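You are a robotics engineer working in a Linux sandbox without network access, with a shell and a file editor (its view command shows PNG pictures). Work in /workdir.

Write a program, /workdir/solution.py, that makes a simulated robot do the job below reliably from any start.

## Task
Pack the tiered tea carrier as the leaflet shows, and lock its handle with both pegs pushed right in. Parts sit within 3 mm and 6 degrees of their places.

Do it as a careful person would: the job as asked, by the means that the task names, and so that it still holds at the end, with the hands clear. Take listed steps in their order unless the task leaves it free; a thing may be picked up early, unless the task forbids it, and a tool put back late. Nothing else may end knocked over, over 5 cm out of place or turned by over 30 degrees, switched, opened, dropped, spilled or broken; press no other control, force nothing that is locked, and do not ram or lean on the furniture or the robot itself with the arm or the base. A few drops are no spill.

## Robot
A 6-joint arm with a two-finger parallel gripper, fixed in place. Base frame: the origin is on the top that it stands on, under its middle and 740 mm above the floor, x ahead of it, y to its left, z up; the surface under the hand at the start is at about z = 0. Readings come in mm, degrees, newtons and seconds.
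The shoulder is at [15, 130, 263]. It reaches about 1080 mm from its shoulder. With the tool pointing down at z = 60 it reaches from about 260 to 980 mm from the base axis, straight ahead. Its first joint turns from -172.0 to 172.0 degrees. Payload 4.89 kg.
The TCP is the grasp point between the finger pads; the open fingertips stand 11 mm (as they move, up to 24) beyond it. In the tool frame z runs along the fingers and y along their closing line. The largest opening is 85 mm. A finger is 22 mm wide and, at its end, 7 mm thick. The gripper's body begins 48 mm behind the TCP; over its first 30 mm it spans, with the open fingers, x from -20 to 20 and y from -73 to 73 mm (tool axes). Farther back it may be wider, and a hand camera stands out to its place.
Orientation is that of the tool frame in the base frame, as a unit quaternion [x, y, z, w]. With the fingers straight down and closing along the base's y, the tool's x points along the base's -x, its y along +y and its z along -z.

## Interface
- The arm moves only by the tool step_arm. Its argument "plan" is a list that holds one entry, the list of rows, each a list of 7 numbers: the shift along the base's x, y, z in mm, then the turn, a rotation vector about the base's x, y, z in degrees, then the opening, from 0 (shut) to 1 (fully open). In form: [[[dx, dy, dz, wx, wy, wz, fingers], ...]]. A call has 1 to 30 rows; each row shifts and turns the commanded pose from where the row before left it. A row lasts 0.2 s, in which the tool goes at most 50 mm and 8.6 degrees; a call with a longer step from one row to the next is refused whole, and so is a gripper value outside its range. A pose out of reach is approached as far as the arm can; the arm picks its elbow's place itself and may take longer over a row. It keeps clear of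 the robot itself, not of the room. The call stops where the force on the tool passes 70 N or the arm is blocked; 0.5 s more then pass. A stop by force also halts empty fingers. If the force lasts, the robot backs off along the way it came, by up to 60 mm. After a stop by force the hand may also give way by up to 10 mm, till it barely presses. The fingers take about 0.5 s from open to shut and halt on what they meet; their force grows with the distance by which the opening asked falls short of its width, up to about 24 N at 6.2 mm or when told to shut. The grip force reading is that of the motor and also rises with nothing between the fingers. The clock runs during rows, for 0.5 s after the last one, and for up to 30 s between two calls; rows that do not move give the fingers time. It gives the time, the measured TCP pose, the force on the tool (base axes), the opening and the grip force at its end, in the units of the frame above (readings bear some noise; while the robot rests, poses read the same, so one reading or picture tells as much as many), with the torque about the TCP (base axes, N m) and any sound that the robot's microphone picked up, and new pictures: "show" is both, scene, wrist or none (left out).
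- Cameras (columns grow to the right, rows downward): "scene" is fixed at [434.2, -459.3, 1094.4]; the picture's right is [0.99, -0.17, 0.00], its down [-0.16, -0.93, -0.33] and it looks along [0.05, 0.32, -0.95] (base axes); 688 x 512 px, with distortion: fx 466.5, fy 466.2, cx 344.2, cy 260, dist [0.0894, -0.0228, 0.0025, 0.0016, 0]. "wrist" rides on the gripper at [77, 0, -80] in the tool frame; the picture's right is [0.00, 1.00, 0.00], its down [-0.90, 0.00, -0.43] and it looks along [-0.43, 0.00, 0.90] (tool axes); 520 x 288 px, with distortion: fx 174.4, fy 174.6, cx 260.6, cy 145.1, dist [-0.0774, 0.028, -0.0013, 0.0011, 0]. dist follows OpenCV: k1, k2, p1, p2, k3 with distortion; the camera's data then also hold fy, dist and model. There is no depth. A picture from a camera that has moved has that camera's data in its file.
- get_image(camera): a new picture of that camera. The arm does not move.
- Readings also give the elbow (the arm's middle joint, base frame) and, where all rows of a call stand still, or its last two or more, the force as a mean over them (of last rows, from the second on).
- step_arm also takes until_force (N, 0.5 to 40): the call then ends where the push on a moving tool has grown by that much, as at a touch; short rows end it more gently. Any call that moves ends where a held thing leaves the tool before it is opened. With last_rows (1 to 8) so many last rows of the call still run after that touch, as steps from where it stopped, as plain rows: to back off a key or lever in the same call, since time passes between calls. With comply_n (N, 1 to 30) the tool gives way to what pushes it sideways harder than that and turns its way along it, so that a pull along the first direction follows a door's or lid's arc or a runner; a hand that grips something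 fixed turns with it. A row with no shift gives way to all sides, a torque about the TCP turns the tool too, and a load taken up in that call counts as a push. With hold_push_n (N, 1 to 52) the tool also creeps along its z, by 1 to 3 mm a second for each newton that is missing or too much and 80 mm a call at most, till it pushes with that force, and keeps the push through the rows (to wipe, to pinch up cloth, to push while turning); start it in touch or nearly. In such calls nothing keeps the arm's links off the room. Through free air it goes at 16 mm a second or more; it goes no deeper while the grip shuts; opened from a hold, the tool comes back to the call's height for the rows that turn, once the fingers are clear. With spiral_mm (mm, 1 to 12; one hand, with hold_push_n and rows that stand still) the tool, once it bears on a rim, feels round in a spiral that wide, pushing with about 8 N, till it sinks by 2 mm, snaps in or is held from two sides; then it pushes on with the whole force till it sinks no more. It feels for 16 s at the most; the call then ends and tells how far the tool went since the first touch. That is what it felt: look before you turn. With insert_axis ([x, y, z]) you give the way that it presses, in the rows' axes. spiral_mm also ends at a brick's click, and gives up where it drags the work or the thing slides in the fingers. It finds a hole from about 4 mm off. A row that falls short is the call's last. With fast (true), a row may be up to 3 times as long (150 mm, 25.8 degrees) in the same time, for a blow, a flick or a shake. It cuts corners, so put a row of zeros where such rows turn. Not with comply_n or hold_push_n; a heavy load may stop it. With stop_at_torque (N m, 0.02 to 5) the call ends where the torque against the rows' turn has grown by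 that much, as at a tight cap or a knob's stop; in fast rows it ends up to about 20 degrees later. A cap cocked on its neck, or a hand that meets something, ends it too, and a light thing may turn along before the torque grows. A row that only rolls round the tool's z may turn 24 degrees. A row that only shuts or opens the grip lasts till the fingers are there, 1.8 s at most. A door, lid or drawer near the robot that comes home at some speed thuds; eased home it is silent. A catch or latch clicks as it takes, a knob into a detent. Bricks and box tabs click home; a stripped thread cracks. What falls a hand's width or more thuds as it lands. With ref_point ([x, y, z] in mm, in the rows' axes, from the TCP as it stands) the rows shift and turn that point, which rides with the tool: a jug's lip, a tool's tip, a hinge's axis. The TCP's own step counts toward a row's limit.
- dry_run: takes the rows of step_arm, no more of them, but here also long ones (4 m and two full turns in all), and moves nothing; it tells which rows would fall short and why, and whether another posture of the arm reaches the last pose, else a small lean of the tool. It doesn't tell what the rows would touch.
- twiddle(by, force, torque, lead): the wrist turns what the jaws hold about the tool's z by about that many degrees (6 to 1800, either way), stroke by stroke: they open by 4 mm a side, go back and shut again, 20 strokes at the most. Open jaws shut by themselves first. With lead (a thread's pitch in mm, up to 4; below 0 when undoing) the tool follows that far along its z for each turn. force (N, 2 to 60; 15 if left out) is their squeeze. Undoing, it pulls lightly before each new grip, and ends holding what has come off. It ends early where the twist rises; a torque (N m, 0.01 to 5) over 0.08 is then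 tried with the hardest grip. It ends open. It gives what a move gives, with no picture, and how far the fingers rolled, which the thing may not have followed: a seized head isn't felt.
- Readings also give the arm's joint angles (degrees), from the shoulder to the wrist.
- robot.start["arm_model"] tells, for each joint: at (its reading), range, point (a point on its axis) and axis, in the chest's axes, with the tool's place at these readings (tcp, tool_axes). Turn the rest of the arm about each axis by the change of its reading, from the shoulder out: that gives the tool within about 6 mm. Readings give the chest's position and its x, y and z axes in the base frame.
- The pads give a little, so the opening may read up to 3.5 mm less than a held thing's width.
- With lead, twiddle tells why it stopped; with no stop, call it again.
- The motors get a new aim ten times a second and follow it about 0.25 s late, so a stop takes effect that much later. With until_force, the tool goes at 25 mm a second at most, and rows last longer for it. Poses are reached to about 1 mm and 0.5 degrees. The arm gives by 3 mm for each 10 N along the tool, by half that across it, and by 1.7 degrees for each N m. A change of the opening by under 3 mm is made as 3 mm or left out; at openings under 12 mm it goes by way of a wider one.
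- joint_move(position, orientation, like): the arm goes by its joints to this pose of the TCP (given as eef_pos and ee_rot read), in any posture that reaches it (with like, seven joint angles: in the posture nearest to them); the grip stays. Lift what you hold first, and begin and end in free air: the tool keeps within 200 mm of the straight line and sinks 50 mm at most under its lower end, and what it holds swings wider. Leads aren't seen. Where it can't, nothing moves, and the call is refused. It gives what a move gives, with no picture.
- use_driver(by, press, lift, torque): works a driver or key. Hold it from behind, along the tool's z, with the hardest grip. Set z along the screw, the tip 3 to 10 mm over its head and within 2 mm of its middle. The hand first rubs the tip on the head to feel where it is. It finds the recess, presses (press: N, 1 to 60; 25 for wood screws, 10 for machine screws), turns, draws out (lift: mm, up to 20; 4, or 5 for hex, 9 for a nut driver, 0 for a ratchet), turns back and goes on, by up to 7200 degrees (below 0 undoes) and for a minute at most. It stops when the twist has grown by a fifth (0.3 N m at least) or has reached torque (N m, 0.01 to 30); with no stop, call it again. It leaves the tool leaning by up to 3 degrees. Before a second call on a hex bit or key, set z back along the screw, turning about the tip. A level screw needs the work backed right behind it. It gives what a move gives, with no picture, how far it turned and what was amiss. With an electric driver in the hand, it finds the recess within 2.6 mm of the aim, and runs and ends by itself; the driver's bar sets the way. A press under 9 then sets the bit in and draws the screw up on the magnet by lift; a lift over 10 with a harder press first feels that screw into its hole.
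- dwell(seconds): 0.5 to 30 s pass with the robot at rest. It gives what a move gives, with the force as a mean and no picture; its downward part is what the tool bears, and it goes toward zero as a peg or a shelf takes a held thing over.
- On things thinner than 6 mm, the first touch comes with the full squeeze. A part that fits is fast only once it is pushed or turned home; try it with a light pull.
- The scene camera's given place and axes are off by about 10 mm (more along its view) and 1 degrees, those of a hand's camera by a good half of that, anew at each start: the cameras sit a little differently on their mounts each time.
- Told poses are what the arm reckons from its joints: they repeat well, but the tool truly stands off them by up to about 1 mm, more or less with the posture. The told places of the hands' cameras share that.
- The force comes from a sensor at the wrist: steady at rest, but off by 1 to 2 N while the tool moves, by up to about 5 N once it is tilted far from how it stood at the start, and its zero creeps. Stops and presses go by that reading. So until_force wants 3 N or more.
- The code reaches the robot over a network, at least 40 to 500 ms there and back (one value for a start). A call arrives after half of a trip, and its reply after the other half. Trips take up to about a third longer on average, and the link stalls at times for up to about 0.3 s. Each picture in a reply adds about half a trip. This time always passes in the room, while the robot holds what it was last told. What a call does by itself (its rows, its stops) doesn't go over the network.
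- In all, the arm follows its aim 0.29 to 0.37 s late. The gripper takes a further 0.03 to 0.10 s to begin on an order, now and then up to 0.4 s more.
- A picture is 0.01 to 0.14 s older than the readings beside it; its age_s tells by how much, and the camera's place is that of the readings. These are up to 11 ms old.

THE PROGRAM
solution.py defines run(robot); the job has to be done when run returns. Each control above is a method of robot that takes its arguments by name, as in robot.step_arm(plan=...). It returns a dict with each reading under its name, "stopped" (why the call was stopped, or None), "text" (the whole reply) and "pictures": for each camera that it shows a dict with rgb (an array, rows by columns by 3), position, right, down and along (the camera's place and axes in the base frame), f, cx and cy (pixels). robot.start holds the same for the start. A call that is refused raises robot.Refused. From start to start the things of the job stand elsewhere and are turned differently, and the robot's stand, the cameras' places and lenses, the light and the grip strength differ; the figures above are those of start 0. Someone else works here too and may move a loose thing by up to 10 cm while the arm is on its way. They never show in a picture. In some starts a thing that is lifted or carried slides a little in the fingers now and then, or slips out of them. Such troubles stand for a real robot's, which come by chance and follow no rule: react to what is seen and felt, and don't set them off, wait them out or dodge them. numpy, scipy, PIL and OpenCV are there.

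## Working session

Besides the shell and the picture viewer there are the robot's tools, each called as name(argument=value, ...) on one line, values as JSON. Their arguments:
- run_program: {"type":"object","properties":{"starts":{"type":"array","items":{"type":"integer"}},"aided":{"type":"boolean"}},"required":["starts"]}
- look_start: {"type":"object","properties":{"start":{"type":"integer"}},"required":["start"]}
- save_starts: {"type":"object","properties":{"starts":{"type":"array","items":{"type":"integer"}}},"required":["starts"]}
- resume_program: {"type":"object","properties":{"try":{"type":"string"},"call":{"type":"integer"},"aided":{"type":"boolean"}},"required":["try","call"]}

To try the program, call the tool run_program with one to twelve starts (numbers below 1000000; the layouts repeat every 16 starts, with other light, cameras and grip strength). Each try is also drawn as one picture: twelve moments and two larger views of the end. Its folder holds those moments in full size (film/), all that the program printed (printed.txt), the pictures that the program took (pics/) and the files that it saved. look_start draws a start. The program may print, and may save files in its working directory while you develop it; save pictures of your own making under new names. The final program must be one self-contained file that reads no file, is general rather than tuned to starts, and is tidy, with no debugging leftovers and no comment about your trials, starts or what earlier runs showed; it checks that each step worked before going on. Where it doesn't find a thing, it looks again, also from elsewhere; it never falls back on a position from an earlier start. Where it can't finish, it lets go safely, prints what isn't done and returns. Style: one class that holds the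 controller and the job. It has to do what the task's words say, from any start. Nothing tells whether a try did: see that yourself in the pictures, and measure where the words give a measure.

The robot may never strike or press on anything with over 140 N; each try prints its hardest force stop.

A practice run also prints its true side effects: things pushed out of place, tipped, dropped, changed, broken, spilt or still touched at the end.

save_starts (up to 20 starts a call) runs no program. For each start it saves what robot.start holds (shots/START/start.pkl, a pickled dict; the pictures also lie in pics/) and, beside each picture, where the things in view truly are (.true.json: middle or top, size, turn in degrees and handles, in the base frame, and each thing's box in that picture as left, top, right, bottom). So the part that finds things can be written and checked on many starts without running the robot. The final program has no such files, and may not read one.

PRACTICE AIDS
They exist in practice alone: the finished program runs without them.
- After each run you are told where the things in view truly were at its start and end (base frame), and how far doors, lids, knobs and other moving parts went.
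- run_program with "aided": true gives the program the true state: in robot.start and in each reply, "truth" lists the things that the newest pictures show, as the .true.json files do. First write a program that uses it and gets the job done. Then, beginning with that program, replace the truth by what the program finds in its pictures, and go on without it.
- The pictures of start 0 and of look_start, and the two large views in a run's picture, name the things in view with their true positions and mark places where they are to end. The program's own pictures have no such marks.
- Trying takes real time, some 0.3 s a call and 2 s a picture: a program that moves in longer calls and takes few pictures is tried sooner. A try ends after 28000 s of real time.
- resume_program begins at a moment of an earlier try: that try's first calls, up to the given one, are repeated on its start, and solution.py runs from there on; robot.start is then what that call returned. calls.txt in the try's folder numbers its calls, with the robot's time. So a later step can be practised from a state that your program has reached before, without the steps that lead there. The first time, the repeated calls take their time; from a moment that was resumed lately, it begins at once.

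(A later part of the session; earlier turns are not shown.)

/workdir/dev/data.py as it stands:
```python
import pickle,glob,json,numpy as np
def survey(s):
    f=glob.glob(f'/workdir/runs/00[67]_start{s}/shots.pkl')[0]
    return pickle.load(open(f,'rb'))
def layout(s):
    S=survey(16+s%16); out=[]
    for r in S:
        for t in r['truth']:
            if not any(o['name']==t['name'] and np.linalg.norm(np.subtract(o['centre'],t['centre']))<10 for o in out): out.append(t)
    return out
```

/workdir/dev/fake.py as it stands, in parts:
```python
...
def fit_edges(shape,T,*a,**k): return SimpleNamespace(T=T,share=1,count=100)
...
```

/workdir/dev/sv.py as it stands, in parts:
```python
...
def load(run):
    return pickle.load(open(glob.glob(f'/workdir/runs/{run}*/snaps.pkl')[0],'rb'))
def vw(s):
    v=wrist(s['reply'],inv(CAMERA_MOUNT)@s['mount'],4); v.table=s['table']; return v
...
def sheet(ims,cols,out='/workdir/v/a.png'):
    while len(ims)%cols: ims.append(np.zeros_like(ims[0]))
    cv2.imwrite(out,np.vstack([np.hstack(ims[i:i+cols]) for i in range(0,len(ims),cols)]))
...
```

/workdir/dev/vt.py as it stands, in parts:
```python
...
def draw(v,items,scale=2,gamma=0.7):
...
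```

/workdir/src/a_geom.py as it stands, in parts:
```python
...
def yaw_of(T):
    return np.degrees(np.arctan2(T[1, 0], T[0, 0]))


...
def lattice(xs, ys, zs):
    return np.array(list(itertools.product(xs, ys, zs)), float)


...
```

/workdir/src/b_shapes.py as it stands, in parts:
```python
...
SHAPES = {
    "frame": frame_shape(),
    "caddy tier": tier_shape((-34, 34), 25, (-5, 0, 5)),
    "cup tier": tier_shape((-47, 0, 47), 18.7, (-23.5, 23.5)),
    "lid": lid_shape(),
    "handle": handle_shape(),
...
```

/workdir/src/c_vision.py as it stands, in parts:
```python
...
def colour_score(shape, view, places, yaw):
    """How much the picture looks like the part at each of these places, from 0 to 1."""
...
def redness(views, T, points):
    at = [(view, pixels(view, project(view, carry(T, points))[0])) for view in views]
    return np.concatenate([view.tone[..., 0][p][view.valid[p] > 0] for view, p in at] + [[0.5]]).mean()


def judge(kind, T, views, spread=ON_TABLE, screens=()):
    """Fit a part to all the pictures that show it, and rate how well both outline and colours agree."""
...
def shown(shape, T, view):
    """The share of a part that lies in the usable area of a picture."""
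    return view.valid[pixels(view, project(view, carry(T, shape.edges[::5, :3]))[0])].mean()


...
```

```bash
cd /workdir && cat src/c_vision.py
```

```text
# ---------------------------------------------------------------- pictures

CAMERA_MOUNT = pose(76.84, 0, -80) @ pose(pitch=-25.43) @ pose(yaw=90)

# Ranges of log(red / green), log(blue / green) and log(brightness), less those of the table top.
COLOURS = {
    "table": ((-0.06, 0.06), (-0.2, 0.09), (-1.8, 0.7)),
    "dark": ((0.03, 0.5), (-0.5, 0.0), (-9, -0.3)),
    "white": ((0.045, 0.3), (-0.38, -0.04), (-1.6, 1.2)),
    "paper": ((0.08, 0.3), (-0.4, -0.09), (-0.5, 0.9)),
    "red": ((0.52, 9), (-1.0, 0.2), (-9, 9)),
    "tan": ((0.17, 0.6), (-0.9, -0.22), (-1.4, 0.7)),
    "gold": ((0.17, 0.48), (-1.0, -0.38), (-1.3, 0.7)),
    "yellow": ((0.17, 0.62), (-9, -0.42), (-1.4, 0.9)),
    "green": ((-9, 0.0), (-9, -0.16), (-2.0, 0.7)),
}


def fingertip(opening):
    """How far the fingertips stand beyond the TCP."""
    return 24 - 13 * (opening / 85) ** 2


def camera_pose(picture):
    T = pose(*picture["position"])
    T[:3, :3] = Rotation.from_matrix(np.array([picture["right"], picture["down"], picture["along"]]).T).as_matrix()
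    return T


def make_view(picture, camera):
    """A picture without distortion, with its camera's pose and the pixels that count."""
    K = np.array([[picture["f"], 0, picture["cx"]], [0, picture.get("fy", picture["f"]), picture["cy"]], [0, 0, 1.0]])
    height, width = picture["rgb"].shape[:2]
    u, v = cv2.initUndistortRectifyMap(K, np.array(picture.get("dist", [0] * 5), float), None, K, (width, height), cv2.CV_32FC1)
    rgb = cv2.remap(picture["rgb"].astype(np.float32), u, v, cv2.INTER_CUBIC, borderMode=cv2.BORDER_REPLICATE)
    rgb = cv2.GaussianBlur(rgb.clip(0, 255), (0, 0), 0.6)
    valid = ((u > 1) & (u < width - 2) & (v > 1) & (v < height - 2)).astype(np.uint8)
    valid[[0, -1]] = valid[:, [0, -1]] = 0
    log = np.log(rgb + 8)
    tone = np.dstack([log[..., 0] - log[..., 1], log[..., 2] - log[..., 1], log.mean(2)])
    return SimpleNamespace(K=K, rgb=rgb, tone=tone, valid=valid, camera=camera, tool=None, table=None, maps={})


def project(view, points):
    """Pixels and depths of points in the base frame."""
    q = (points - view.camera[:3, 3].astype(points.dtype)) @ (view.camera[:3, :3] @ view.K.T).astype(points.dtype)
    return np.where(q[..., 2:] > 10, q[..., :2] / np.maximum(q[..., 2:], 10), -1), q[..., 2]


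def pixels(view, uv):
    height, width = view.valid.shape
    return (uv[..., 1] + 0.5).clip(0, height - 1).astype(np.intp), (uv[..., 0] + 0.5).clip(0, width - 1).astype(np.intp)


def mask_hand(view, opening, margin):
    h, tip = opening / 2, fingertip(opening)
    pieces = [corners((-11, 11, h, h + 7, tip - 38, tip)), corners((-9, 9, h, h + 14, tip - 38, tip - 4)),
              np.array([(x, y, z) for x in (-15, 15) for y, z in ((h, tip - 37), (h + 30, tip - 37), (max(66, h + 34), -75), (h * 0.4, -70))]),
              corners((-20, 20, 0, 37, -80, -56))]
    hand = np.zeros_like(view.valid)
    for piece, side in itertools.product(pieces, (-1, 1)):
        uv = project(view, carry(view.tool, piece * [1, side, 1]))[0]
        cv2.fillConvexPoly(hand, cv2.convexHull(uv.round().astype(np.int32)), 1)
    view.valid[cv2.dilate(hand, cv2.getStructuringElement(cv2.MORPH_ELLIPSE, (2 * margin + 1,) * 2)) > 0] = 0


def table_tone(view):
    """The table top is the bluest of the large bright areas."""
    tone = view.tone[view.valid > 0][::5]
    tone = tone[tone[:, 2] > np.percentile(tone[:, 2], 90) - 0.9]
    blue = tone[:, 1] - tone[:, 0]
    low, high = np.percentile(blue, [70, 90])
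    return np.median(tone[(blue >= low) & (blue <= high)], axis=0)


def colour_map(view, colour):
    """How well each pixel fits a colour, from 0 to 1."""
    if colour not in view.maps:
        fit = np.ones(view.valid.shape, np.float32)
        for channel, ((low, high), soft) in enumerate(zip(COLOURS[colour], (0.05, 0.06, 0.4))):
            value = view.tone[..., channel] - view.table[channel]
            fit = np.minimum(fit, np.minimum(value - low, high - value) / soft + 0.5)
        view.maps[colour] = fit.clip(0, 1) * view.valid
    return view.maps[colour]


def blocked(points, eye, boxes, margin):
    """Which points are hidden from the eye by boxes that are grown by a margin."""
    ray = (eye - points)[:, None] + 1e-9
    a, b = (boxes[:, 0::2] - margin - points[:, None]) / ray, (boxes[:, 1::2] + margin - points[:, None]) / ray
    return (np.minimum(a, b).max(2).clip(0) < np.maximum(a, b).min(2).clip(None, 1)).any(1)


# ---------------------------------------------------------------- finding a part by its colours

def colour_score(shape, view, places, yaw):
    """How much the picture looks like the part at each of these places, from 0 to 1."""
    turn = pose(yaw=yaw)[:3, :3].T.astype(np.float32)
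    places = places.astype(np.float32)[:, None]
    total, seen, own = 0, 0, np.maximum.reduce([colour_map(view, colour) for colour, _ in shape.skin])
    for colour, points in shape.skin:
        at = pixels(view, project(view, places + points.astype(np.float32) @ turn)[0])
        total = total + colour_map(view, colour)[at].sum(1) / (view.valid[at].sum(1) + 0.5)
        seen = seen + view.valid[at].mean(1) / len(shape.skin)
    beside = places + shape.halo[:, :3].astype(np.float32) @ turn
    near_side = ((view.camera[:2, 3] - beside[..., :2]) * (shape.halo[:, 3:] @ turn[:2, :2])).sum(2) > 0
    beside[..., 2] = np.where(near_side, places[..., 2], beside[..., 2])
    at = pixels(view, project(view, beside)[0])
    apart = (0.5 * (view.valid[at] - own[at]) + 0.5 * colour_map(view, "table")[at]).sum(1) / (view.valid[at].sum(1) + 0.5)
    return total / len(shape.skin) * apart * (seen / 0.7).clip(0, 1)


def search(shape, view, centre, radius, count):
    """The best few distinct poses of a part that stands within a radius of a centre."""
    steps = np.arange(-(radius // shape.cell), radius // shape.cell + 1) * shape.cell
    places = np.stack(np.meshgrid(steps, steps, [0]), -1).reshape(-1, 3)
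    places = (places[np.linalg.norm(places, axis=1) <= radius] + centre).astype(np.float32)
    middle = np.array([0, 0, shape.skin[-1][1][0, 2]], np.float32)
    at = pixels(view, project(view, places + middle)[0])
    places = places[np.maximum.reduce([colour_map(view, colour)[at] for colour in shape.colours]) > (0.3 if radius > 50 else -1)]
    size = np.linalg.norm(shape.halo[:, :2], axis=1).max()
    at = pixels(view, project(view, places[:, None] + ring(size + 12, 12, 10).astype(np.float32))[0])
    places = places[colour_map(view, "table")[at].sum(1) >= 0.33 * view.valid[at].sum(1)]
    if not len(places):
        return []
    yaws = np.arange(0, max(shape.period, 1), min(20, 700 / size))
    scores = np.array([colour_score(shape, view, places, yaw) for yaw in yaws])
    best, found = scores.max(0), []
    while len(found) < count and best.max() > 0.3:
        i = best.argmax()
        near = places[i] + lattice(*[np.linspace(-1, 1, 5) * shape.cell] * 2, [0])
        turns = yaws[scores[:, i].argmax()] + np.linspace(-1, 1, 7 if shape.period else 1) * min(20, 700 / size)
        fine = np.array([colour_score(shape, view, near, yaw) for yaw in turns])
        weight = np.exp((fine - fine.max()) / 0.02)
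        found.append(pose(*weight.sum(0) @ near / weight.sum(), weight.sum(1) @ turns / weight.sum()))
        best[np.linalg.norm(places - places[i], axis=1) < max(30, 0.5 * size)] = 0
    return found


# ---------------------------------------------------------------- fitting a part's edges

def match_edges(shape, T, view, reach, screens=()):
    """Look, up to reach pixels aside, for the picture's edge at each edge sample that is in view."""
    eye = carry(inv(T), view.camera[None, :3, 3])[0]
    edges = shape.edges
    sight = eye - edges[:, :3]
    front = np.c_[(edges[:, 6:9] * sight).sum(1), (edges[:, 9:12] * sight).sum(1)] > 0
    outline = front[:, 0] != front[:, 1]
    points = carry(T, edges[:, :3])
    uv, depth = project(view, points)
    along = project(view, points + edges[:, 3:6] @ T[:3, :3].T)[0] - uv
    length = np.linalg.norm(along, axis=1)
    keep = (outline | (front[:, 0] & (edges[:, 12] != SMOOTH))) & (view.valid[pixels(view, uv)] > 0)
    keep &= length > 0.3 * view.K[0, 0] / np.maximum(depth, 10)
    keep[keep] = ~blocked(edges[keep, :3], eye, shape.boxes, -0.45)
    for boxes, S in screens:
        into = inv(S)
        keep[keep] = ~blocked(carry(into, points[keep]), carry(into, view.camera[None, :3, 3])[0], boxes, 0.7)
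    edges, uv, outline, along = edges[keep], uv[keep], outline[keep], along[keep] / length[keep, None]
    normal = np.c_[along[:, 1], -along[:, 0]]

    apart = uv[None] - uv[:, None]
    rival = (np.abs(normal @ normal.T) > 0.9) & (np.abs((apart * normal[:, None]).sum(2)) < 2.6)
    rival &= (np.abs((apart * along[:, None]).sum(2)) < 5) & (outline[None] >= outline[:, None])
    rival &= np.linalg.norm(np.cross(edges[None, :, :3] - edges[:, None, :3], edges[:, None, 3:6]), axis=2) > 2.5
    keep = ~rival.any(1)
    edges, uv, outline, along, normal = edges[keep], uv[keep], outline[keep], along[keep], normal[keep]
    if not len(uv):
        return None

    # Blur makes a thin bright rim look wider than it is.
    rim = edges[:, 12] == BRIGHT_RIM
    inward = ((project(view, carry(T, edges[:, :3] - 1.15 * edges[:, 9:12]))[0] - uv) * normal).sum(1)
    blur = (rim * (inward - np.sign(inward) * np.cbrt(np.abs(inward) ** 3 + 1.5)))[:, None] * normal

    offsets = np.arange(-reach - 1, reach + 1.01, 0.25)
    profile = 0
    for aside in (-1, 0, 1):
        grid = ((uv + blur)[:, None] + offsets[:, None] * normal[:, None] + aside * along[:, None]).astype(np.float32)
        profile = profile + cv2.remap(view.rgb, grid[..., 0], grid[..., 1], cv2.INTER_CUBIC, borderMode=cv2.BORDER_REPLICATE)
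    change = (profile[:, 4:] - profile[:, :-4]) * 40 / np.exp(view.table[2])
    slope = np.linalg.norm(change, axis=2)
    slope[rim] = (np.sign(inward)[:, None] * (change @ [1.8, 0.5, -0.6]))[rim]
    inner, offsets = slope[:, 2:-2], offsets[4:-4]
    merit = ((inner >= slope[:, 1:-3]) & (inner > slope[:, 3:-1])) * inner.clip(0, 50) * np.exp(-(offsets / reach) ** 2)
    i, rows = merit.argmax(1), np.arange(len(uv))
    before, peak, after = slope[rows, i], slope[rows, i + 2], slope[rows, i + 4]
    offset = offsets[i] + 0.5 * np.clip(0.5 * (before - after) / np.minimum(before - 2 * peak + after, -1e-6), -1, 1)
    hit = (merit.max(1) > 0) & (peak > 7)
    weight = hit * (peak / 30).clip(0, 1) * np.where(outline | rim, 1, 0.6)
    return SimpleNamespace(points=edges[:, :3], pixel=uv + offset[:, None] * normal, normal=normal, weight=weight,
                           heading=edges[:, 3:6] ** 2, outline=outline | rim, close=hit & (np.abs(offset) < 0.9))


def edge_rows(match, T, view, scale):
    """Weighted misfits in pixels, and how they change with a step of the part and of the camera."""
    points = carry(T, match.points)
    uv, depth = project(view, points)
    misfit = ((uv - match.pixel) * match.normal).sum(1)
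    pull = np.c_[match.normal, -(match.normal * uv).sum(1)] @ view.K / depth.clip(10)[:, None]
    on_part = pull @ view.camera[:3, :3].T @ T[:3, :3]
    weight = (match.weight / np.sqrt(1 + (misfit / scale) ** 2))[:, None]
    return (weight[:, 0] * misfit, weight * np.c_[on_part, np.cross(match.points, on_part)],
            -weight * np.c_[pull, np.cross(carry(inv(view.camera), points), pull)])


ON_TABLE = (30, 30, 0.01, 0.01, 0.01, 20)


def firmness(spread):
    return np.diag(0.7 / np.r_[spread[:3], np.radians(spread[3:])])


def fit_edges(shape, T, views, spread=ON_TABLE, reach=3.0, screens=(), pivot=np.eye(4)):
    """Refine a pose. spread: how far it may be off along and about the axes of pivot, which is in the
    part's frame. Gives the pose, the share of the outline that fits and the number of its samples."""
    prior = firmness(spread)
    R = pivot[:3, :3]
    basis = np.block([[R, np.cross(pivot[:3, 3], R.T).T], [np.zeros((3, 3)), R]])
    if not shape.period:
        prior = np.vstack([prior, 1e4 * basis[5]])
    start, step, matches = T, np.zeros(6), []
    for span in (reach, reach, (reach + 1.5) / 2, 1.75, 1.5, 1.5):
        matches = [(m, view) for view in views if (m := match_edges(shape, T, view, span, screens))]
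        for _ in range(3 * bool(matches)):
            rows = [edge_rows(m, T, view, span / 4) for m, view in matches]
            A = np.vstack([r[1] @ basis for r in rows] + [prior])
            step = step - np.linalg.lstsq(A, np.concatenate([r[0] for r in rows] + [prior @ step]), rcond=None)[0]
            T = start @ pivot @ twist(step) @ inv(pivot)
    count = sum((m.heading[m.outline].sum(0) for m, _ in matches), np.zeros(3))
    close = sum((m.heading[m.outline & m.close].sum(0) for m, _ in matches), np.zeros(3))
    share = close.sum() / (count.sum() + 3)
    return SimpleNamespace(shape=shape, T=T, share=(share + ((close + 3 * share) / (count + 3))[:2].min()) / 2, count=count.sum(), matches=matches)



def calibrate(fits, views, mount):
    """Find the hand camera's true mount from parts on the table that several pictures show.
    fits: for each part its shape, its pose and its edges matched in those pictures."""
    prior = np.zeros((6 + 6 * len(fits),) * 2)
    prior[:6, :6] = firmness((8, 8, 8, 0.8, 0.8, 0.8))
    for i in range(6, len(prior), 6):
        prior[i:i + 6, i:i + 6] = firmness((100, 100, 0.1, 0.03, 0.03, 100))
    starts = [fit.T for fit in fits]
    step = np.r_[untwist(inv(CAMERA_MOUNT) @ mount), np.zeros(6 * len(fits))]
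    for reach in (2.5, 2.0, 1.5, 1.5, 0):
        for scale in (4 * reach, reach, 0.5, 0.4) if reach else ():
            A, b = [prior], [prior @ step]
            for i, fit in enumerate(fits):
                for match, view in fit.matches:
                    misfit, by_part, by_camera = edge_rows(match, fit.T, view, scale)
                    A.append(np.c_[by_camera, np.zeros((len(misfit), 6 * i)), by_part, np.zeros((len(misfit), 6 * (len(fits) - i - 1)))])
                    b.append(misfit)
            step = step - np.linalg.lstsq(np.vstack(A), np.concatenate(b), rcond=None)[0]
            mount = CAMERA_MOUNT @ twist(step[:6])
            for view in views:
                view.camera = view.tool @ mount
            for fit, start, own in zip(fits, starts, step[6:].reshape(-1, 6)):
                fit.T = start @ twist(own)
        for fit in fits if reach else ():
            fit.matches = [(m, view) for _, view in fit.matches if (m := match_edges(fit.shape, fit.T, view, reach))]
    return mount


# ---------------------------------------------------------------- telling a part from other things

def redness(views, T, points):
    at = [(view, pixels(view, project(view, carry(T, points))[0])) for view in views]
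    return np.concatenate([view.tone[..., 0][p][view.valid[p] > 0] for view, p in at] + [[0.5]]).mean()


def judge(kind, T, views, spread=ON_TABLE, screens=()):
    """Fit a part to all the pictures that show it, and rate how well both outline and colours agree."""
    shape = SHAPES[kind]
    views = [view for view in views if shown(shape, T, view) > 0.55]
    fit = fit_edges(shape, T, views, spread, screens=screens)
    scores = sorted(colour_score(shape, view, fit.T[None, :3, 3], yaw_of(fit.T))[0] for view in views)
    fit.quality = fit.share * np.mean(scores[len(scores) // 3:] or [0])
    if "tier" in kind:
        two = redness(views, fit.T, lattice((-24, 24), (-8, 0, 8), [12])) > redness(views, fit.T, lattice((-2, 2), (-8, 0, 8), [12]))
        fit.quality *= two == (kind == "caddy tier")
    return fit


def shown(shape, T, view):
    """The share of a part that lies in the usable area of a picture."""
    return view.valid[pixels(view, project(view, carry(T, shape.edges[::5, :3]))[0])].mean()


def best_guess(kind, views, centre, radius):
    """The rough pose of a big part, from the one picture that shows it best."""
    shape, best, most = SHAPES[kind], None, 0.4
    for view in views:
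        for T in search(shape, view, centre, radius, 2):
            fit = fit_edges(shape, T, [view])
            quality = fit.share * colour_score(shape, view, fit.T[None, :3, 3], yaw_of(fit.T))[0] * shown(shape, fit.T, view)
            if quality > most:
                best, most = fit.T, quality
        if most > 0.62:
            break
    return best


def find_leaflet(views):
    """The pose of the leaning board: paper all over, table before it, no paper beside or above it."""
    def on_board(xs, ups):
        return lattice(xs, ups, [0]) @ np.array([[1, 0, 0], [0, 0.451, 0.892], [0, 0, 0]]) - [0, 67, 0]

    inside, across = (12, 80, 150, 220, 285), (-198, -100, 0, 100, 198)
    probes = [("paper", 1, on_board(across, inside)), ("paper", 1, on_board(across, [12])), ("paper", 1, on_board(across[::4], inside)),
              ("paper", 0, on_board([-225], inside)), ("paper", 0, on_board([225], inside)), ("paper", 0, on_board(across, [315])),
              ("table", 1, lattice(across, [-82], [0]))]

    def rate(places, yaw, probes):
        score = 1
        for colour, wanted, points in probes:
            points = (places[:, None] + carry(pose(yaw=yaw), points)).astype(np.float32)
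            at = [(view, pixels(view, project(view, points)[0])) for view in views]
            good = sum((view.valid[p] * (1 - wanted) + (2 * wanted - 1) * colour_map(view, colour)[p]).sum(1) for view, p in at)
            score = score * (good + 0.3) / (sum(view.valid[p].sum(1) for view, p in at) + 1)
        return score

    places = lattice(*[np.arange(-1300, 1301, 20)] * 2, [0])
    places = places[rate(places, 0, [("paper", 1, ring(20, 4, 110)), ("paper", 1, ring(20, 4, 150))]) > 0.25]
    yaws = np.arange(0, 360, 8)
    for cell in (8, 4, 2):
        scores = np.array([rate(places, yaw, probes) for yaw in yaws]).reshape(len(yaws), -1)
        if scores.max(initial=0) < 0.05:
            return None
        i, j = np.unravel_index(scores.argmax(), scores.shape)
        best = pose(*places[j], yaws[i])
        places, yaws = places[j] + lattice(*[np.arange(-3, 4) * cell] * 2, [0]), yaws[i] + np.arange(-3, 4) * cell / 4
    return best
```

```bash
cd /workdir && cat src/d_arm.py; cat dev/tail.py dev/sv.py build.sh
```

```text
# ---------------------------------------------------------------- the arm

SHOULDER = np.array([60.0, 0.0, 263.0])
UPPER_ARM, FOREARM, SIDE_STEP, WRIST, HAND = 425.0, 392.0, 134.0, 100.0, 242.0
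JOINT_RANGE = np.array([[-165, 165], [-90, 108], [14, 156.5], [-60, 268], [25, 155], [-170, 170]])
PLATE = np.array([[-130, 150, -216, 135, 70, 100]], float)
POLE = np.array([-90.0, -160.0])
DOWN = np.diag([1.0, -1.0, -1.0, 1.0])


def solve_arm(T):
    """The joint angles for a stack of tool poses, and the middles of balls that fill the links."""
    x, z = T[:, :3, 0], T[:, :3, 2]
    w = T[:, :3, 3] - HAND * z - SHOULDER
    q1 = np.arctan2(w[:, 1], w[:, 0]) - np.arcsin(SIDE_STEP / np.hypot(w[:, 0], w[:, 1]).clip(SIDE_STEP))
    out, side = np.c_[np.cos(q1), np.sin(q1), 0 * q1], np.c_[-np.sin(q1), np.cos(q1), 0 * q1]
    q5 = np.arccos((z * side).sum(1).clip(-1, 1))
    link = np.cross(z, side) / np.sin(q5).clip(1e-6)[:, None]
    bend = w - WRIST * link
    reach, rise = (bend * out).sum(1), bend[:, 2]
    q3 = np.arccos(((reach ** 2 + rise ** 2 - UPPER_ARM ** 2 - FOREARM ** 2) / (2 * UPPER_ARM * FOREARM)).clip(-1, 1))
    q2 = np.arctan2(reach, rise) - np.arctan2(FOREARM * np.sin(q3), UPPER_ARM + FOREARM * np.cos(q3))
    q4 = q2 + q3 + np.arctan2(link[:, 2], (link * out).sum(1))
    q6 = np.arctan2((np.cross(x, link) * z).sum(1), -(link * x).sum(1))

    def balls(*places):
        return np.stack(places, 1) + SHOULDER

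    elbow = UPPER_ARM * (out * np.sin(q2)[:, None] + [0, 0, 1] * np.cos(q2)[:, None])
    fore = bend - SIDE_STEP * side
    return SimpleNamespace(
        joints=np.degrees(np.c_[q1, q2, q3, q4, q5, q6]), forward=(w * out).sum(1),
        upper=balls(*[SIDE_STEP * side + share * elbow for share in np.linspace(0, 1, 9)]),
        fore=balls(*[elbow + share * (fore - elbow) for share in np.linspace(0, 1, 9)]),
        wrist=balls((fore + bend) / 2, bend, bend - 20 * link, w, w - 20 * z, w + 60 * z))


def hand_boxes(opening):
    h, tip = opening / 2, fingertip(opening)
    finger = [(-11, 11, h, h + 7.5, tip - 38, tip), (-9, 9, h, h + 14, tip - 38, tip - 8), (-15, 15, h, h + 30, -60, tip - 37)]
    wide = max(64, h + 32)
    return np.array(finger + [(x0, x1, -y1, -y0, z0, z1) for x0, x1, y0, y1, z0, z1 in finger]
                    + [(-20, 20, -wide, wide, -100, -48), (-52, -33, -17, 17, -128, -86), (68, 102, -16, 16, -122, -82),
                       (30, 80, -12, 12, -135, -100)] + round_boxes(41, -170, -78), float)


# ---------------------------------------------------------------- keeping clear

def middles(boxes):
    return (boxes[:, 1::2] + boxes[:, 0::2]) / 2


def halves(boxes):
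    return (boxes[:, 1::2] - boxes[:, 0::2]) / 2


def ball_gaps(points, boxes):
    """For each set of points, the least distance from some boxes."""
    return np.linalg.norm((np.abs(points[:, :, None] - middles(boxes)) - halves(boxes)).clip(0), axis=3).min((1, 2))


def box_gaps(T, moving, fixed):
    """For each pose of some moving boxes, a lower bound of their distance from some fixed ones."""
    own, eye = np.swapaxes(T[:, :3, :3], 1, 2), np.broadcast_to(np.eye(3), (len(T), 3, 3))
    axes = np.concatenate([eye, own, np.cross(eye[:, :, None], own[:, None]).reshape(-1, 9, 3) + [0, 0, 1e-6]], 1)
    axes /= np.linalg.norm(axes, axis=2, keepdims=True)
    apart = np.abs((axes @ np.swapaxes(carry(T, middles(moving)), 1, 2))[..., None] - (axes @ middles(fixed).T)[:, :, None])
    apart -= (np.abs(axes @ T[:, :3, :3]) @ halves(moving).T)[..., None] + (np.abs(axes) @ halves(fixed).T)[:, :, None]
    return apart.max(1).min((1, 2))


def hull(boxes):
    return np.c_[boxes[:, 0::2].min(0), boxes[:, 1::2].max(0)].reshape(1, 6)


def body_gaps(T, boxes, obstacles):
    """The distance of a body from each obstacle (boxes, pose, margin), less that margin."""
    gaps = []
    for fixed, place, margin in obstacles:
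        within = inv(place) @ T
        distance = box_gaps(within, hull(boxes), hull(fixed))
        near = distance < margin + 40
        if near.any():
            distance[near] = box_gaps(within[near], boxes, fixed)
        gaps.append(distance - margin)
    return np.array(gaps).reshape(-1, len(T)).T


def robot_gaps(T, boxes, arm):
    """The distance of a body from the robot's plate, pole, column and long links."""
    column = np.broadcast_to(SHOULDER - lattice([0], [0], (0, 50, 100, 150)), (len(T), 4, 3))
    pole = np.broadcast_to(lattice(POLE[:1], POLE[1:], range(120, 600, 40)), (len(T), 12, 3))
    into = inv(T)
    gaps = [ball_gaps(carry(into, balls), boxes) - radius for balls, radius in ((column, 85), (pole, 55), (arm.upper, 70), (arm.fore, 50))]
    return np.c_[np.array(gaps).T, body_gaps(T, boxes, [(PLATE, np.eye(4), 4)])]


def clearances(T, opening, obstacles, load=None):
    """A row for each tool pose with the room that is left all round; below 0 the pose won't do.
    load: the boxes of a held part, its pose in the tool frame, and the obstacles that it must miss."""
    arm, hand = solve_arm(T), hand_boxes(opening)
    links = np.concatenate([arm.fore, arm.wrist], 1)
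    columns = [3 * (arm.joints - JOINT_RANGE[:, 0]), 3 * (JOINT_RANGE[:, 1] - arm.joints), arm.forward - 110,
               np.linalg.norm(np.concatenate([links, arm.upper], 1)[..., :2] - POLE, axis=2).min(1) - 112,
               np.linalg.norm(arm.wrist[:, :, None] - arm.upper[:, None], axis=3).min((1, 2)) - 112,
               ball_gaps(links, PLATE) - 65, links[..., 2].min(1) - 70,
               robot_gaps(T, hand, arm), body_gaps(T, hand, obstacles),
               carry(T, np.vstack([corners(box) for box in hand]))[..., 2].min(1) - 1.5]
    columns += [ball_gaps(carry(inv(place), links), boxes) - 58 - margin for boxes, place, margin in obstacles]
    if load:
        boxes, in_hand, others = load
        columns += [robot_gaps(T @ in_hand, boxes, arm), body_gaps(T @ in_hand, boxes, others)]
    return np.column_stack(columns)


def crowding(gaps):
    """A cost that grows as the room gets small."""
    return np.where(gaps.min(1) < 0, np.inf, np.exp(-gaps.clip(0) / 7).sum(1))


# ---------------------------------------------------------------- paths

def hand_pose(x, y, z, yaw, lean=0.0):
    """The tool points down with the camera towards yaw; a lean swings the fingers away from that side."""
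    return pose(x, y, z, yaw, lean) @ DOWN


def shifted(T, shift):
    return pose(*shift) @ T


def polar(T):
    """A tool pose as bearing and distance from the base axis, height, and three angles."""
    x, y, z = T[:3, 3] - [SHOULDER[0], 0, 0]
    return np.r_[np.degrees(np.arctan2(y, x)), np.hypot(x, y), z, Rotation.from_matrix((T @ DOWN)[:3, :3]).as_euler("ZYX", degrees=True)]


def from_polar(c):
    c = np.atleast_2d(c)
    T = np.tile(np.eye(4), (len(c), 1, 1))
    T[:, :3, :3] = Rotation.from_euler("ZYX", c[:, 3:], degrees=True).as_matrix()
    T[:, :3, 3] = np.c_[SHOULDER[0] + c[:, 1] * np.cos(np.radians(c[:, 0])), c[:, 1] * np.sin(np.radians(c[:, 0])), c[:, 2]]
    return T @ DOWN


def eased(rows):
    """The shares of a way that is gone in so many rows at full speed, with a soft start and end."""
    count = int(rows) + 3
    speed = np.minimum(np.minimum(np.arange(count), np.arange(count)[::-1]) * 0.45 + 0.3, 1)
    return np.cumsum(speed) / speed.sum()


def arc(a, b, pace):
    """Tool poses between two polar poses, about pace mm apart."""
    d = np.abs(b - a)
    rows = max(np.linalg.norm([np.radians(d[0]) * max(a[1], b[1]), d[1], d[2]]) / pace, (d[3] + np.hypot(d[4], d[5])) / 7.5)
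    return from_polar(a + eased(rows)[:, None] * (b - a))


def line(A, B, pace, even=False):
    """Tool poses on the straight way between two poses, about pace mm apart."""
    step = untwist(inv(A) @ B)
    rows = max(np.linalg.norm(step[:3]) / pace, np.degrees(np.linalg.norm(step[3:])) / min(pace, 7))
    shares = np.linspace(0, 1, int(rows) + 2)[1:] if even else eased(rows)
    return np.array([A @ twist(share * step) for share in shares])


def route(A, B, opening, obstacles, load=None, pace=40):
    """A clear way from one tool pose to another: up, round the base, and down. None if there is none."""
    a, b = polar(A), polar(B)
    b[3] = a[3] + wrap(b[3] - a[3])
    ends = clearances(np.array([A, B]), opening, obstacles, load).min(0)
    excused = np.minimum(ends - 2, 0)
    best, least = None, np.inf
    options = itertools.product((0, 40, 90, 160), (0, 420, 520, 640), (False, True), (0, -360 * np.sign(b[3] - a[3])))
    for extra, rise, radius, slant, turn in sorted((o[0] / 200 + 0.4 * bool(o[1]) + 0.2 * o[2] + abs(o[3]) / 1000, *o) for o in options):
        if extra >= least - 0.2:
            break
        end = b + [0, 0, 0, turn, 0, 0]
        keys = np.array([a, a, a, end, end, end])
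        keys[1:5, 2] = max(a[2], b[2]) + rise
        keys[2:4, 1] = radius or keys[2:4, 1]
        if slant:
            keys[[1, 4]] = a, end
            keys[2:4, 1] = radius or max(a[1], b[1])
        path = np.concatenate([A[None]] + [arc(p, q, pace) for p, q in zip(keys, keys[1:]) if np.abs(p - q).max() > 1e-6])
        if np.abs(np.diff(solve_arm(path).joints, axis=0)).max(initial=0) < 40:
            gaps = clearances(path, opening, obstacles, load).min(0)
            cost = extra + 3 * (crowding((gaps - excused)[None] / 2)[0] - crowding((ends - excused)[None] / 2)[0])
            if cost < least:
                best, least = path, cost
    return best


# ---------------------------------------------------------------- ways to hold a part

def make_grips(width, wide, spots, floor, leans):
    """Tool poses in a part's frame. spots: (x, y, z, yaw, cost) between the pads; floor: how low they may go."""
    poses, pivots, costs = [], [], []
    for (x, y, z, yaw, cost), lean in itertools.product(spots, leans):
        slope = np.radians(abs(lean))
        beyond = (z - floor - 11 * np.sin(slope)) / np.cos(slope)
        poses.append(hand_pose(x, y, z, yaw, lean) @ pose(z=beyond - fingertip(width)))
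        pivots.append(pose(x, y, z, yaw))
        costs.append(cost + ((lean + 3) / 25) ** 2)
    return SimpleNamespace(width=width, wide=wide, poses=np.array(poses), pivots=pivots, costs=np.array(costs))


LEANS = (0, -8, 8, -16, 16, -24, 24, -32, 32, -40, 40)
TIER_GRIPS = make_grips(6, 30, [(x, 52, 38, yaw, abs(x) / 20) for x in (0, -15, 15, -30, 30) for yaw in (0, 180)]
                        + [(77, y, 38, yaw, 1 + abs(y) / 20) for y in (0, -15, 15) for yaw in (90, -90)], 20, LEANS + (-48, 48))
CADDY_GRIPS = make_grips(47.5, 68, [(0, 0, 26, 0, 0)], 13, LEANS + (-48, 48))
GRIPS = {
    "caddy tier": TIER_GRIPS,
    "cup tier": TIER_GRIPS,
    "green caddy": CADDY_GRIPS,
    "yellow caddy": CADDY_GRIPS,
    "cup": make_grips(40, 62, [(0, 0, 30, 0, 0)], 15, LEANS),
    "lid": make_grips(20, 44, [(0, 0, 25, yaw, 0.2 * bool(yaw)) for yaw in range(0, 180, 30)], 15.5, LEANS),
    "handle": make_grips(17.7, 42, [(x, 0, 45, 0, abs(x) / 10) for x in (0, -15, 15)], 27, LEANS),
    "peg": make_grips(16, 36, [(x, 0, 12, yaw, (-4 - x) / 4 + yaw / 120) for x in (-4.5, -7) for yaw in (0, 180)], 3, LEANS),
}


# Tool poses in a peg's frame at which the shut fingertips touch the back of its head, low down.
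PEG_PUSHES = np.array([pose(-8.6, 0, 3.5, 0, -lean) @ hand_pose(-11, 0, fingertip(0), yaw) if lean >= 0 else
                       pose(-8.6, 0, 19, 0, -lean) @ hand_pose(-11, 0, fingertip(0) - 12, yaw)
                       for lean in (4, 14, 24, -6, -16) for yaw in (0, 180)])


def turns(kind):
    """The turns that leave a part as it is."""
    return np.array([pose(yaw=yaw) for yaw in np.arange(0, 360, SHAPES[kind].period or 15)])


def nearest_turn(kind, T, like):
    """The pose T of a part, turned in a way that leaves it as it is to be most like another."""
    turn, period = yaw_of(inv(T) @ like), SHAPES[kind].period
    return T @ pose(yaw=period * round(turn / period) if period else turn)


# ======== dev instrumentation
import pickle, time, traceback
_NAME={'carrier frame':'frame','caddy tier':'caddy tier','cup tier':'cup tier','carrier lid':'lid','carrier handle':'handle','green tea caddy':'green caddy','yellow tea caddy':'yellow caddy','tasting cup':'cup','locking peg':'peg','tea carrier leaflet':'leaflet'}
_log=open('log.txt','w'); _snaps=[]; _calls=[0]
def L(*a): print(f'[{_calls[0]}]',*a,file=_log,flush=True)
def _f(v,n=1): return '('+' '.join(f'{x:.{n}f}' for x in v)+')'
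def _d(T): u=untwist(T); return _f(u[:3])+_f(np.degrees(u[3:]))
def _wrap(name,after):
    f=getattr(Packer,name)
    def g(self,*a,**k):
        pre=dict(held=self.held and self.held.T.copy(),frame=self.frame.T,T=getattr(a[0],'T',None) if a and isinstance(a[0],SimpleNamespace) else None,t=time.process_time())
        r=f(self,*a,**k); after(self,r,pre,*a,**k); return r
    setattr(Packer,name,g)
class _R:
    def __init__(s,r): s.r=r; s.start=r.start; s.Refused=r.Refused
    def __getattr__(s,n):
        def g(**k):
            r=getattr(s.r,n)(**k); _calls[0]+=1
            if n=='dry_run' and 'would fall short' in r: L('  dry:',r['text'][:200].replace('\n',' '))
            elif n!='dry_run' and n!='get_image':
                extra=[x for x in r if x not in ('stopped','text','time_s','eef_pos','ee_rot','wrist_force','torque','opening','grasp_force','joint angles','elbow','pictures','truth','chest position','chest axes') and not x.startswith('joints allow') and 'mean' not in x]
                extra=[x for x in extra if not x.startswith('stopped in')]
                if (r['stopped'] and 'as was asked' not in r['stopped']) or extra: L('  stop:',str(r['stopped'])[:70],[(x,r[x]) for x in extra],_f(r['wrist_force']),r['opening'])
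            return r
        return g
def _snap(self,v,pre,*a,**k):
    _snaps.append(dict(call=_calls[0],reply=dict(self.reply),mount=self.mount,table=v.table,held=self.held and (self.held.part.kind,self.held.T.copy(),self.held.pivot),room=self.room,parts=[(p.kind,p.T,p.seat) for p in self.parts]))
_wrap('snap',_snap)
_wrap('learn_mount',lambda s,r,pre,*a: L('mount',_d(inv(CAMERA_MOUNT)@s.mount),len(a[1])))
_wrap('take_stock',lambda s,r,pre: L('stock',[(p.kind,p.T is not None and _f([*p.T[:2,3],yaw_of(p.T)],0)) for p in s.parts],'cpu',round(time.process_time()-pre['t'])))
_wrap('track',lambda s,r,pre,p,v: L(' track',p.kind,r,p.T is not None and _f([*(p.T-pre['T'])[:2,3],wrap(yaw_of(p.T)-yaw_of(pre['T']))]),p.T is not None and round(judge(p.kind,p.T,v).quality,2)))
_wrap('track_held',lambda s,r,pre,v: L(' held',_d(inv(pre['held']@s.held.pivot)@s.held.T@s.held.pivot),f'{s.held.share:.2f}','open',s.reply['opening']))
def _tc(s,r,pre,v,screens=()):
    f=fit_edges(s.carrier(),s.frame.T,[v],(.01,)*6,screens=screens); L(' carrier',_d(inv(pre['frame'])@s.frame.T),r,f'{f.share:.2f}/{f.count:.0f}')
_wrap('track_carrier',_tc)
_wrap('lower',lambda s,r,pre,t: L(' lowered',_d(r),'F',_f(s.reply['wrist_force'])))
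_wrap('measure_seat',lambda s,r,pre,p,*a: L(' SEAT',p.kind,_d(r[0]),f'{r[1]:.2f}'))
_wrap('peg_gap',lambda s,r,pre,p,*a: L(' PEG',r if r is None else round(r,1)))
_wrap('set_down',lambda s,r,pre,*a: L(' SET DOWN'))
Packer.note=lambda s,t: L('TROUBLE',str(t)[:90])
_wrap('choose_grasp',lambda s,r,pre,p,t: L('GRASP',p.kind,r and (_f(polar(p.T@r.hold),0),len(r.shifts)),'cpu',round(time.process_time()-pre['t'],1),'t',s.reply['time_s']))
_wrap('hunt',lambda s,r,pre,p: L('hunted',p.kind,_f(p.T[:3,3])))
_wrap('grip',lambda s,r,pre,o: o==0 and L(' shut',s.reply['opening']))
import os
if os.path.exists('/workdir/dev/hook.py'): exec(open('/workdir/dev/hook.py').read())
_run=run
def run(robot):
    _t=time.time()
    try: _run(_R(robot))
    except Exception: L(traceback.format_exc()[-700:]); print(traceback.format_exc().splitlines()[-1][:100])
    L('real',round(time.time()-_t),'cpu',round(time.process_time()))
    pickle.dump(_snaps,open('snaps.pkl','wb'))
from vt import *
import glob
def load(run):
    return pickle.load(open(glob.glob(f'/workdir/runs/{run}*/snaps.pkl')[0],'rb'))
def vw(s):
    v=wrist(s['reply'],inv(CAMERA_MOUNT)@s['mount'],4); v.table=s['table']; return v
def items(s,v):
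    out=[(k,T) for k,T,seat in s['parts'] if T is not None and not (s['held'] and seat is None and k==s['held'][0])]
    return out+([(s['held'][0],v.tool@s['held'][1])] if s['held'] else [])
def sheet(ims,cols,out='/workdir/v/a.png'):
    while len(ims)%cols: ims.append(np.zeros_like(ims[0]))
    cv2.imwrite(out,np.vstack([np.hstack(ims[i:i+cols]) for i in range(0,len(ims),cols)]))
if __name__=='__main__':
    S=load(sys.argv[1]); mode=sys.argv[2]; ims=[]
    for c in map(int,sys.argv[3:]):
        s=min(S,key=lambda s:abs(s['call']-c)); v=vw(s)
        if 'z' in mode: im=draw(v,items(s,v) if 'o' in mode else [],4)[70*4:220*4,185*4:335*4]; im=cv2.resize(im,(440,440),interpolation=cv2.INTER_AREA)
        else: im=draw(v,items(s,v) if 'o' in mode else [],1.3)
        cv2.putText(im,str(s['call']),(4,16),0,0.55,(0,255,255),1); ims.append(im)
    sheet(ims,4 if 'z' in mode else 2)
#!/bin/bash
cd /workdir
cat src/a_geom.py src/b_shapes.py src/c_vision.py src/d_arm.py src/e_job.py > solution.py
[ "$1" = dev ] && cat dev/tail.py >> solution.py
python3 -c "import ast;ast.parse(open('solution.py').read())"
```

```bash
cd /workdir && ls runs/ | tail -15; ls dev; head -30 runs/012_start3/log.txt | cut -c1-220; echo; grep -n -A12 "GRASP peg" runs/012_start11/log.txt | head -60 | cut -c1-200; cat dev/vt.py
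```

```text
011_start10
011_start3
011_start8
012_start0
012_start1
012_start11
012_start12
012_start13
012_start15
012_start2
012_start3
012_start5
012_start6
012_start7
012_start9
base.py
crop.py
data.py
ex1.py
ex2.py
ex3.py
ex4.py
fake.py
fit1.pkl
fit2.pkl
fitdim.py
kin.py
lay.py
models.py
mont.py
mounts.pkl
p1.py
p2.py
sv.py
t1.py
t10.py
t11.py
t12.py
t13.py
t14.py
t2.py
t3.py
t4.py
t5.py
t6.py
t7.py
t8.py
t9.py
tail.py
vt.py
[12] mount (-6.0 4.1 -5.5)(-0.8 0.4 0.2) 3
[21] mount (-6.5 3.3 -5.6)(-0.8 0.4 0.3) 4
[21] stock [('frame', '(482 304 133)'), ('caddy tier', '(250 415 10)'), ('green caddy', '(-32 213 -20)'), ('yellow caddy', '(6 314 -20)'), ('cup tier', '(237 195 150)'), ('cup', '(892 194 -20)'), ('cup', '(676 466 -20)')
[22] GRASP caddy tier ('(69 500 44 10 0 0)', 1) cpu 0.3 t 106.0
[23]  track caddy tier False False False
[25] hunted caddy tier (250.5 414.9 -0.0)
[26] GRASP caddy tier ('(69 500 44 10 -0 -0)', 1) cpu 0.4 t 137.2
[27]  track caddy tier False False False
[29] hunted caddy tier (250.5 414.8 -0.0)
[30] GRASP caddy tier ('(69 500 44 10 -0 -0)', 1) cpu 0.4 t 146.2
[31]  track caddy tier False False False
[33] hunted caddy tier (250.4 414.8 -0.0)
[34] GRASP caddy tier ('(69 500 44 10 -0 -0)', 1) cpu 0.4 t 155.4
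[35]  track caddy tier False False False
[35] TROUBLE the caddy tier doesn't stay where it is seen
[40] hunted caddy tier (250.3 414.7 -0.0)
[41] GRASP caddy tier ('(69 500 44 10 -0 -0)', 1) cpu 0.4 t 168.6
[42]  track caddy tier False False False
[44] hunted caddy tier (250.3 414.8 -0.0)
[45] GRASP caddy tier ('(69 500 44 10 -0 -0)', 1) cpu 0.4 t 177.9
[46]  track caddy tier False False False
[48] hunted caddy tier (250.6 414.7 -0.0)
[49] GRASP caddy tier ('(69 500 44 10 -0 -0)', 1) cpu 0.4 t 187.3
[50]  track caddy tier False False False
[52] hunted caddy tier (250.5 414.6 -0.0)
[53] GRASP caddy tier ('(69 500 44 10 -0 -0)', 1) cpu 0.3 t 196.9
[54]  track caddy tier False False False
[54] TROUBLE the caddy tier doesn't stay where it is seen
[59] hunted caddy tier (250.1 414.7 -0.0)
[60] GRASP caddy tier ('(69 500 44 10 -0 -0)', 1) cpu 0.3 t 209.7

118:[171] GRASP peg ('(28 564 27 -3 -0 0)', 1) cpu 0.1 t 577.0
119-[173]  track peg True (-0.8 -0.4 1.5) 0.74
120-[174]  track peg True (-0.5 -0.2 0.1) 0.75
121-[176]  shut 16.1
122-[177]  held (0.2 -0.0 -1.0)(-0.1 -0.3 -0.0) 0.94 open 16.1
123-[180]  held (-0.5 -0.1 -0.6)(-0.2 2.0 -0.0) 0.77 open 16.1
124-[180]  carrier (0.3 -0.0 -0.1)(0.0 0.0 0.1) True 0.68/158
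125-[181]  held (-0.3 -0.1 -0.3)(-0.1 1.0 -0.0) 0.79 open 16.1
126-[181]  carrier (-0.5 -0.0 -0.1)(0.0 -0.0 0.1) True 0.62/136
127-[184] TROUBLE the peg doesn't go into its hole
128-[188]  held (-0.0 -0.0 -0.1)(0.0 0.3 0.1) 0.73 open 16.1
129-[188]  carrier (0.1 -0.1 -0.1)(0.0 0.0 -0.1) True 0.68/163
130-[189]  held (-0.0 -0.0 -0.0)(-0.1 0.0 0.0) 0.72 open 16.1
import sys,time,pickle
sys.path.insert(0,'/workdir/dev')
for f in ('a_geom','b_shapes','c_vision','d_arm'): exec(open(f'/workdir/src/{f}.py').read())
from data import *
NAME={'carrier frame':'frame','caddy tier':'caddy tier','cup tier':'cup tier','carrier lid':'lid','carrier handle':'handle','green tea caddy':'green caddy','yellow tea caddy':'yellow caddy','tasting cup':'cup','locking peg':'peg','tea carrier leaflet':'leaflet'}
def truepose(t):
    T=pose(*t['centre'][:2],0,t['yaw'])
    return T@pose(yaw=180)@pose(-12.7) if 'peg' in t['name'] else T
def told(p):
    T=np.eye(4); T[:3,:3]=Rotation.from_matrix(np.stack([p['right'],p['down'],p['along']],1)).as_matrix(); T[:3,3]=p['position']; return T
def wrist(r,corr=np.eye(4),margin=9):
    p=r['pictures']['wrist']; tool=told(p)@inv(CAMERA_MOUNT); tool[:3,3]=r['eef_pos']
    v=make_view(p,tool@CAMERA_MOUNT@corr); v.tool=tool; mask_hand(v,r['opening'],margin); v.table=table_tone(v); return v
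def scene(r):
    p=r['pictures']['scene']; v=make_view(p,told(p)); v.table=table_tone(v); return v
def draw(v,items,scale=2,gamma=0.7):
    im=(255*(v.rgb[...,::-1]/255.)**gamma).astype(np.uint8); im[v.valid==0,0]=120
    im=cv2.resize(im,None,fx=scale,fy=scale,interpolation=cv2.INTER_CUBIC)
    for k,T in items:
        m=match_edges(SHAPES[k],T,v,1.5)
        if m is None: continue
        for u,c in zip(project(v,carry(T,m.points))[0],m.close): cv2.circle(im,tuple((((u+.5)*scale-.5)*8).round().astype(int).tolist()),8,(255,255,0) if c else (255,0,255),-1,cv2.LINE_AA,3)
    return im
```

```bash
cd /workdir/dev && export OMP_NUM_THREADS=1 OPENBLAS_NUM_THREADS=1 && cat > t15.py <<'E'
from sv import *
ims=[]
for run,kind in (('012_start3','caddy tier'),('012_start6','caddy tier'),('012_start5','cup tier')):
    S=load(run); log=open(glob.glob(f'/workdir/runs/{run}/log.txt')[0]).read().splitlines()
    c=[int(l[1:l.index(']')]) for l in log if f'track {kind} False' in l][0]
    s=min(S,key=lambda s:abs(s['call']-c)); v=vw(s)
    T=[T for k,T,_ in s['parts'] if k==kind][0]
    sh=SHAPES[kind]; fit=fit_edges(sh,T,[v])
    print(run,c,'shown',shown(sh,T,v),'share',fit.share,'col',colour_score(sh,v,fit.T[None,:3,3],yaw_of(fit.T)),judge(kind,T,[v]).quality,
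      redness([v], fit.T, lattice((-24, 24), (-8, 0, 8), [12])),redness([v], fit.T, lattice((-2, 2), (-8, 0, 8), [12])))
    ims.append(draw(v,[(kind,fit.T)],1.3))
sheet(ims,2)
E
python3 t15.py
```

```text
012_start3 23 shown 0.8253968253968254 share 0.7792841094771241 col [0.59313067] 0.0 0.26265253339494976 0.29328666414533344
012_start6 23 shown 0.8571428571428571 share 0.9590068443279453 col [0.56710119] 0.0 0.21056338718959264 0.3132013593401228
012_start5 74 shown 0.7761194029850746 share 0.9856433371129347 col [0.72729361] 0.0 0.23404972893851145 0.1384270531790597
```

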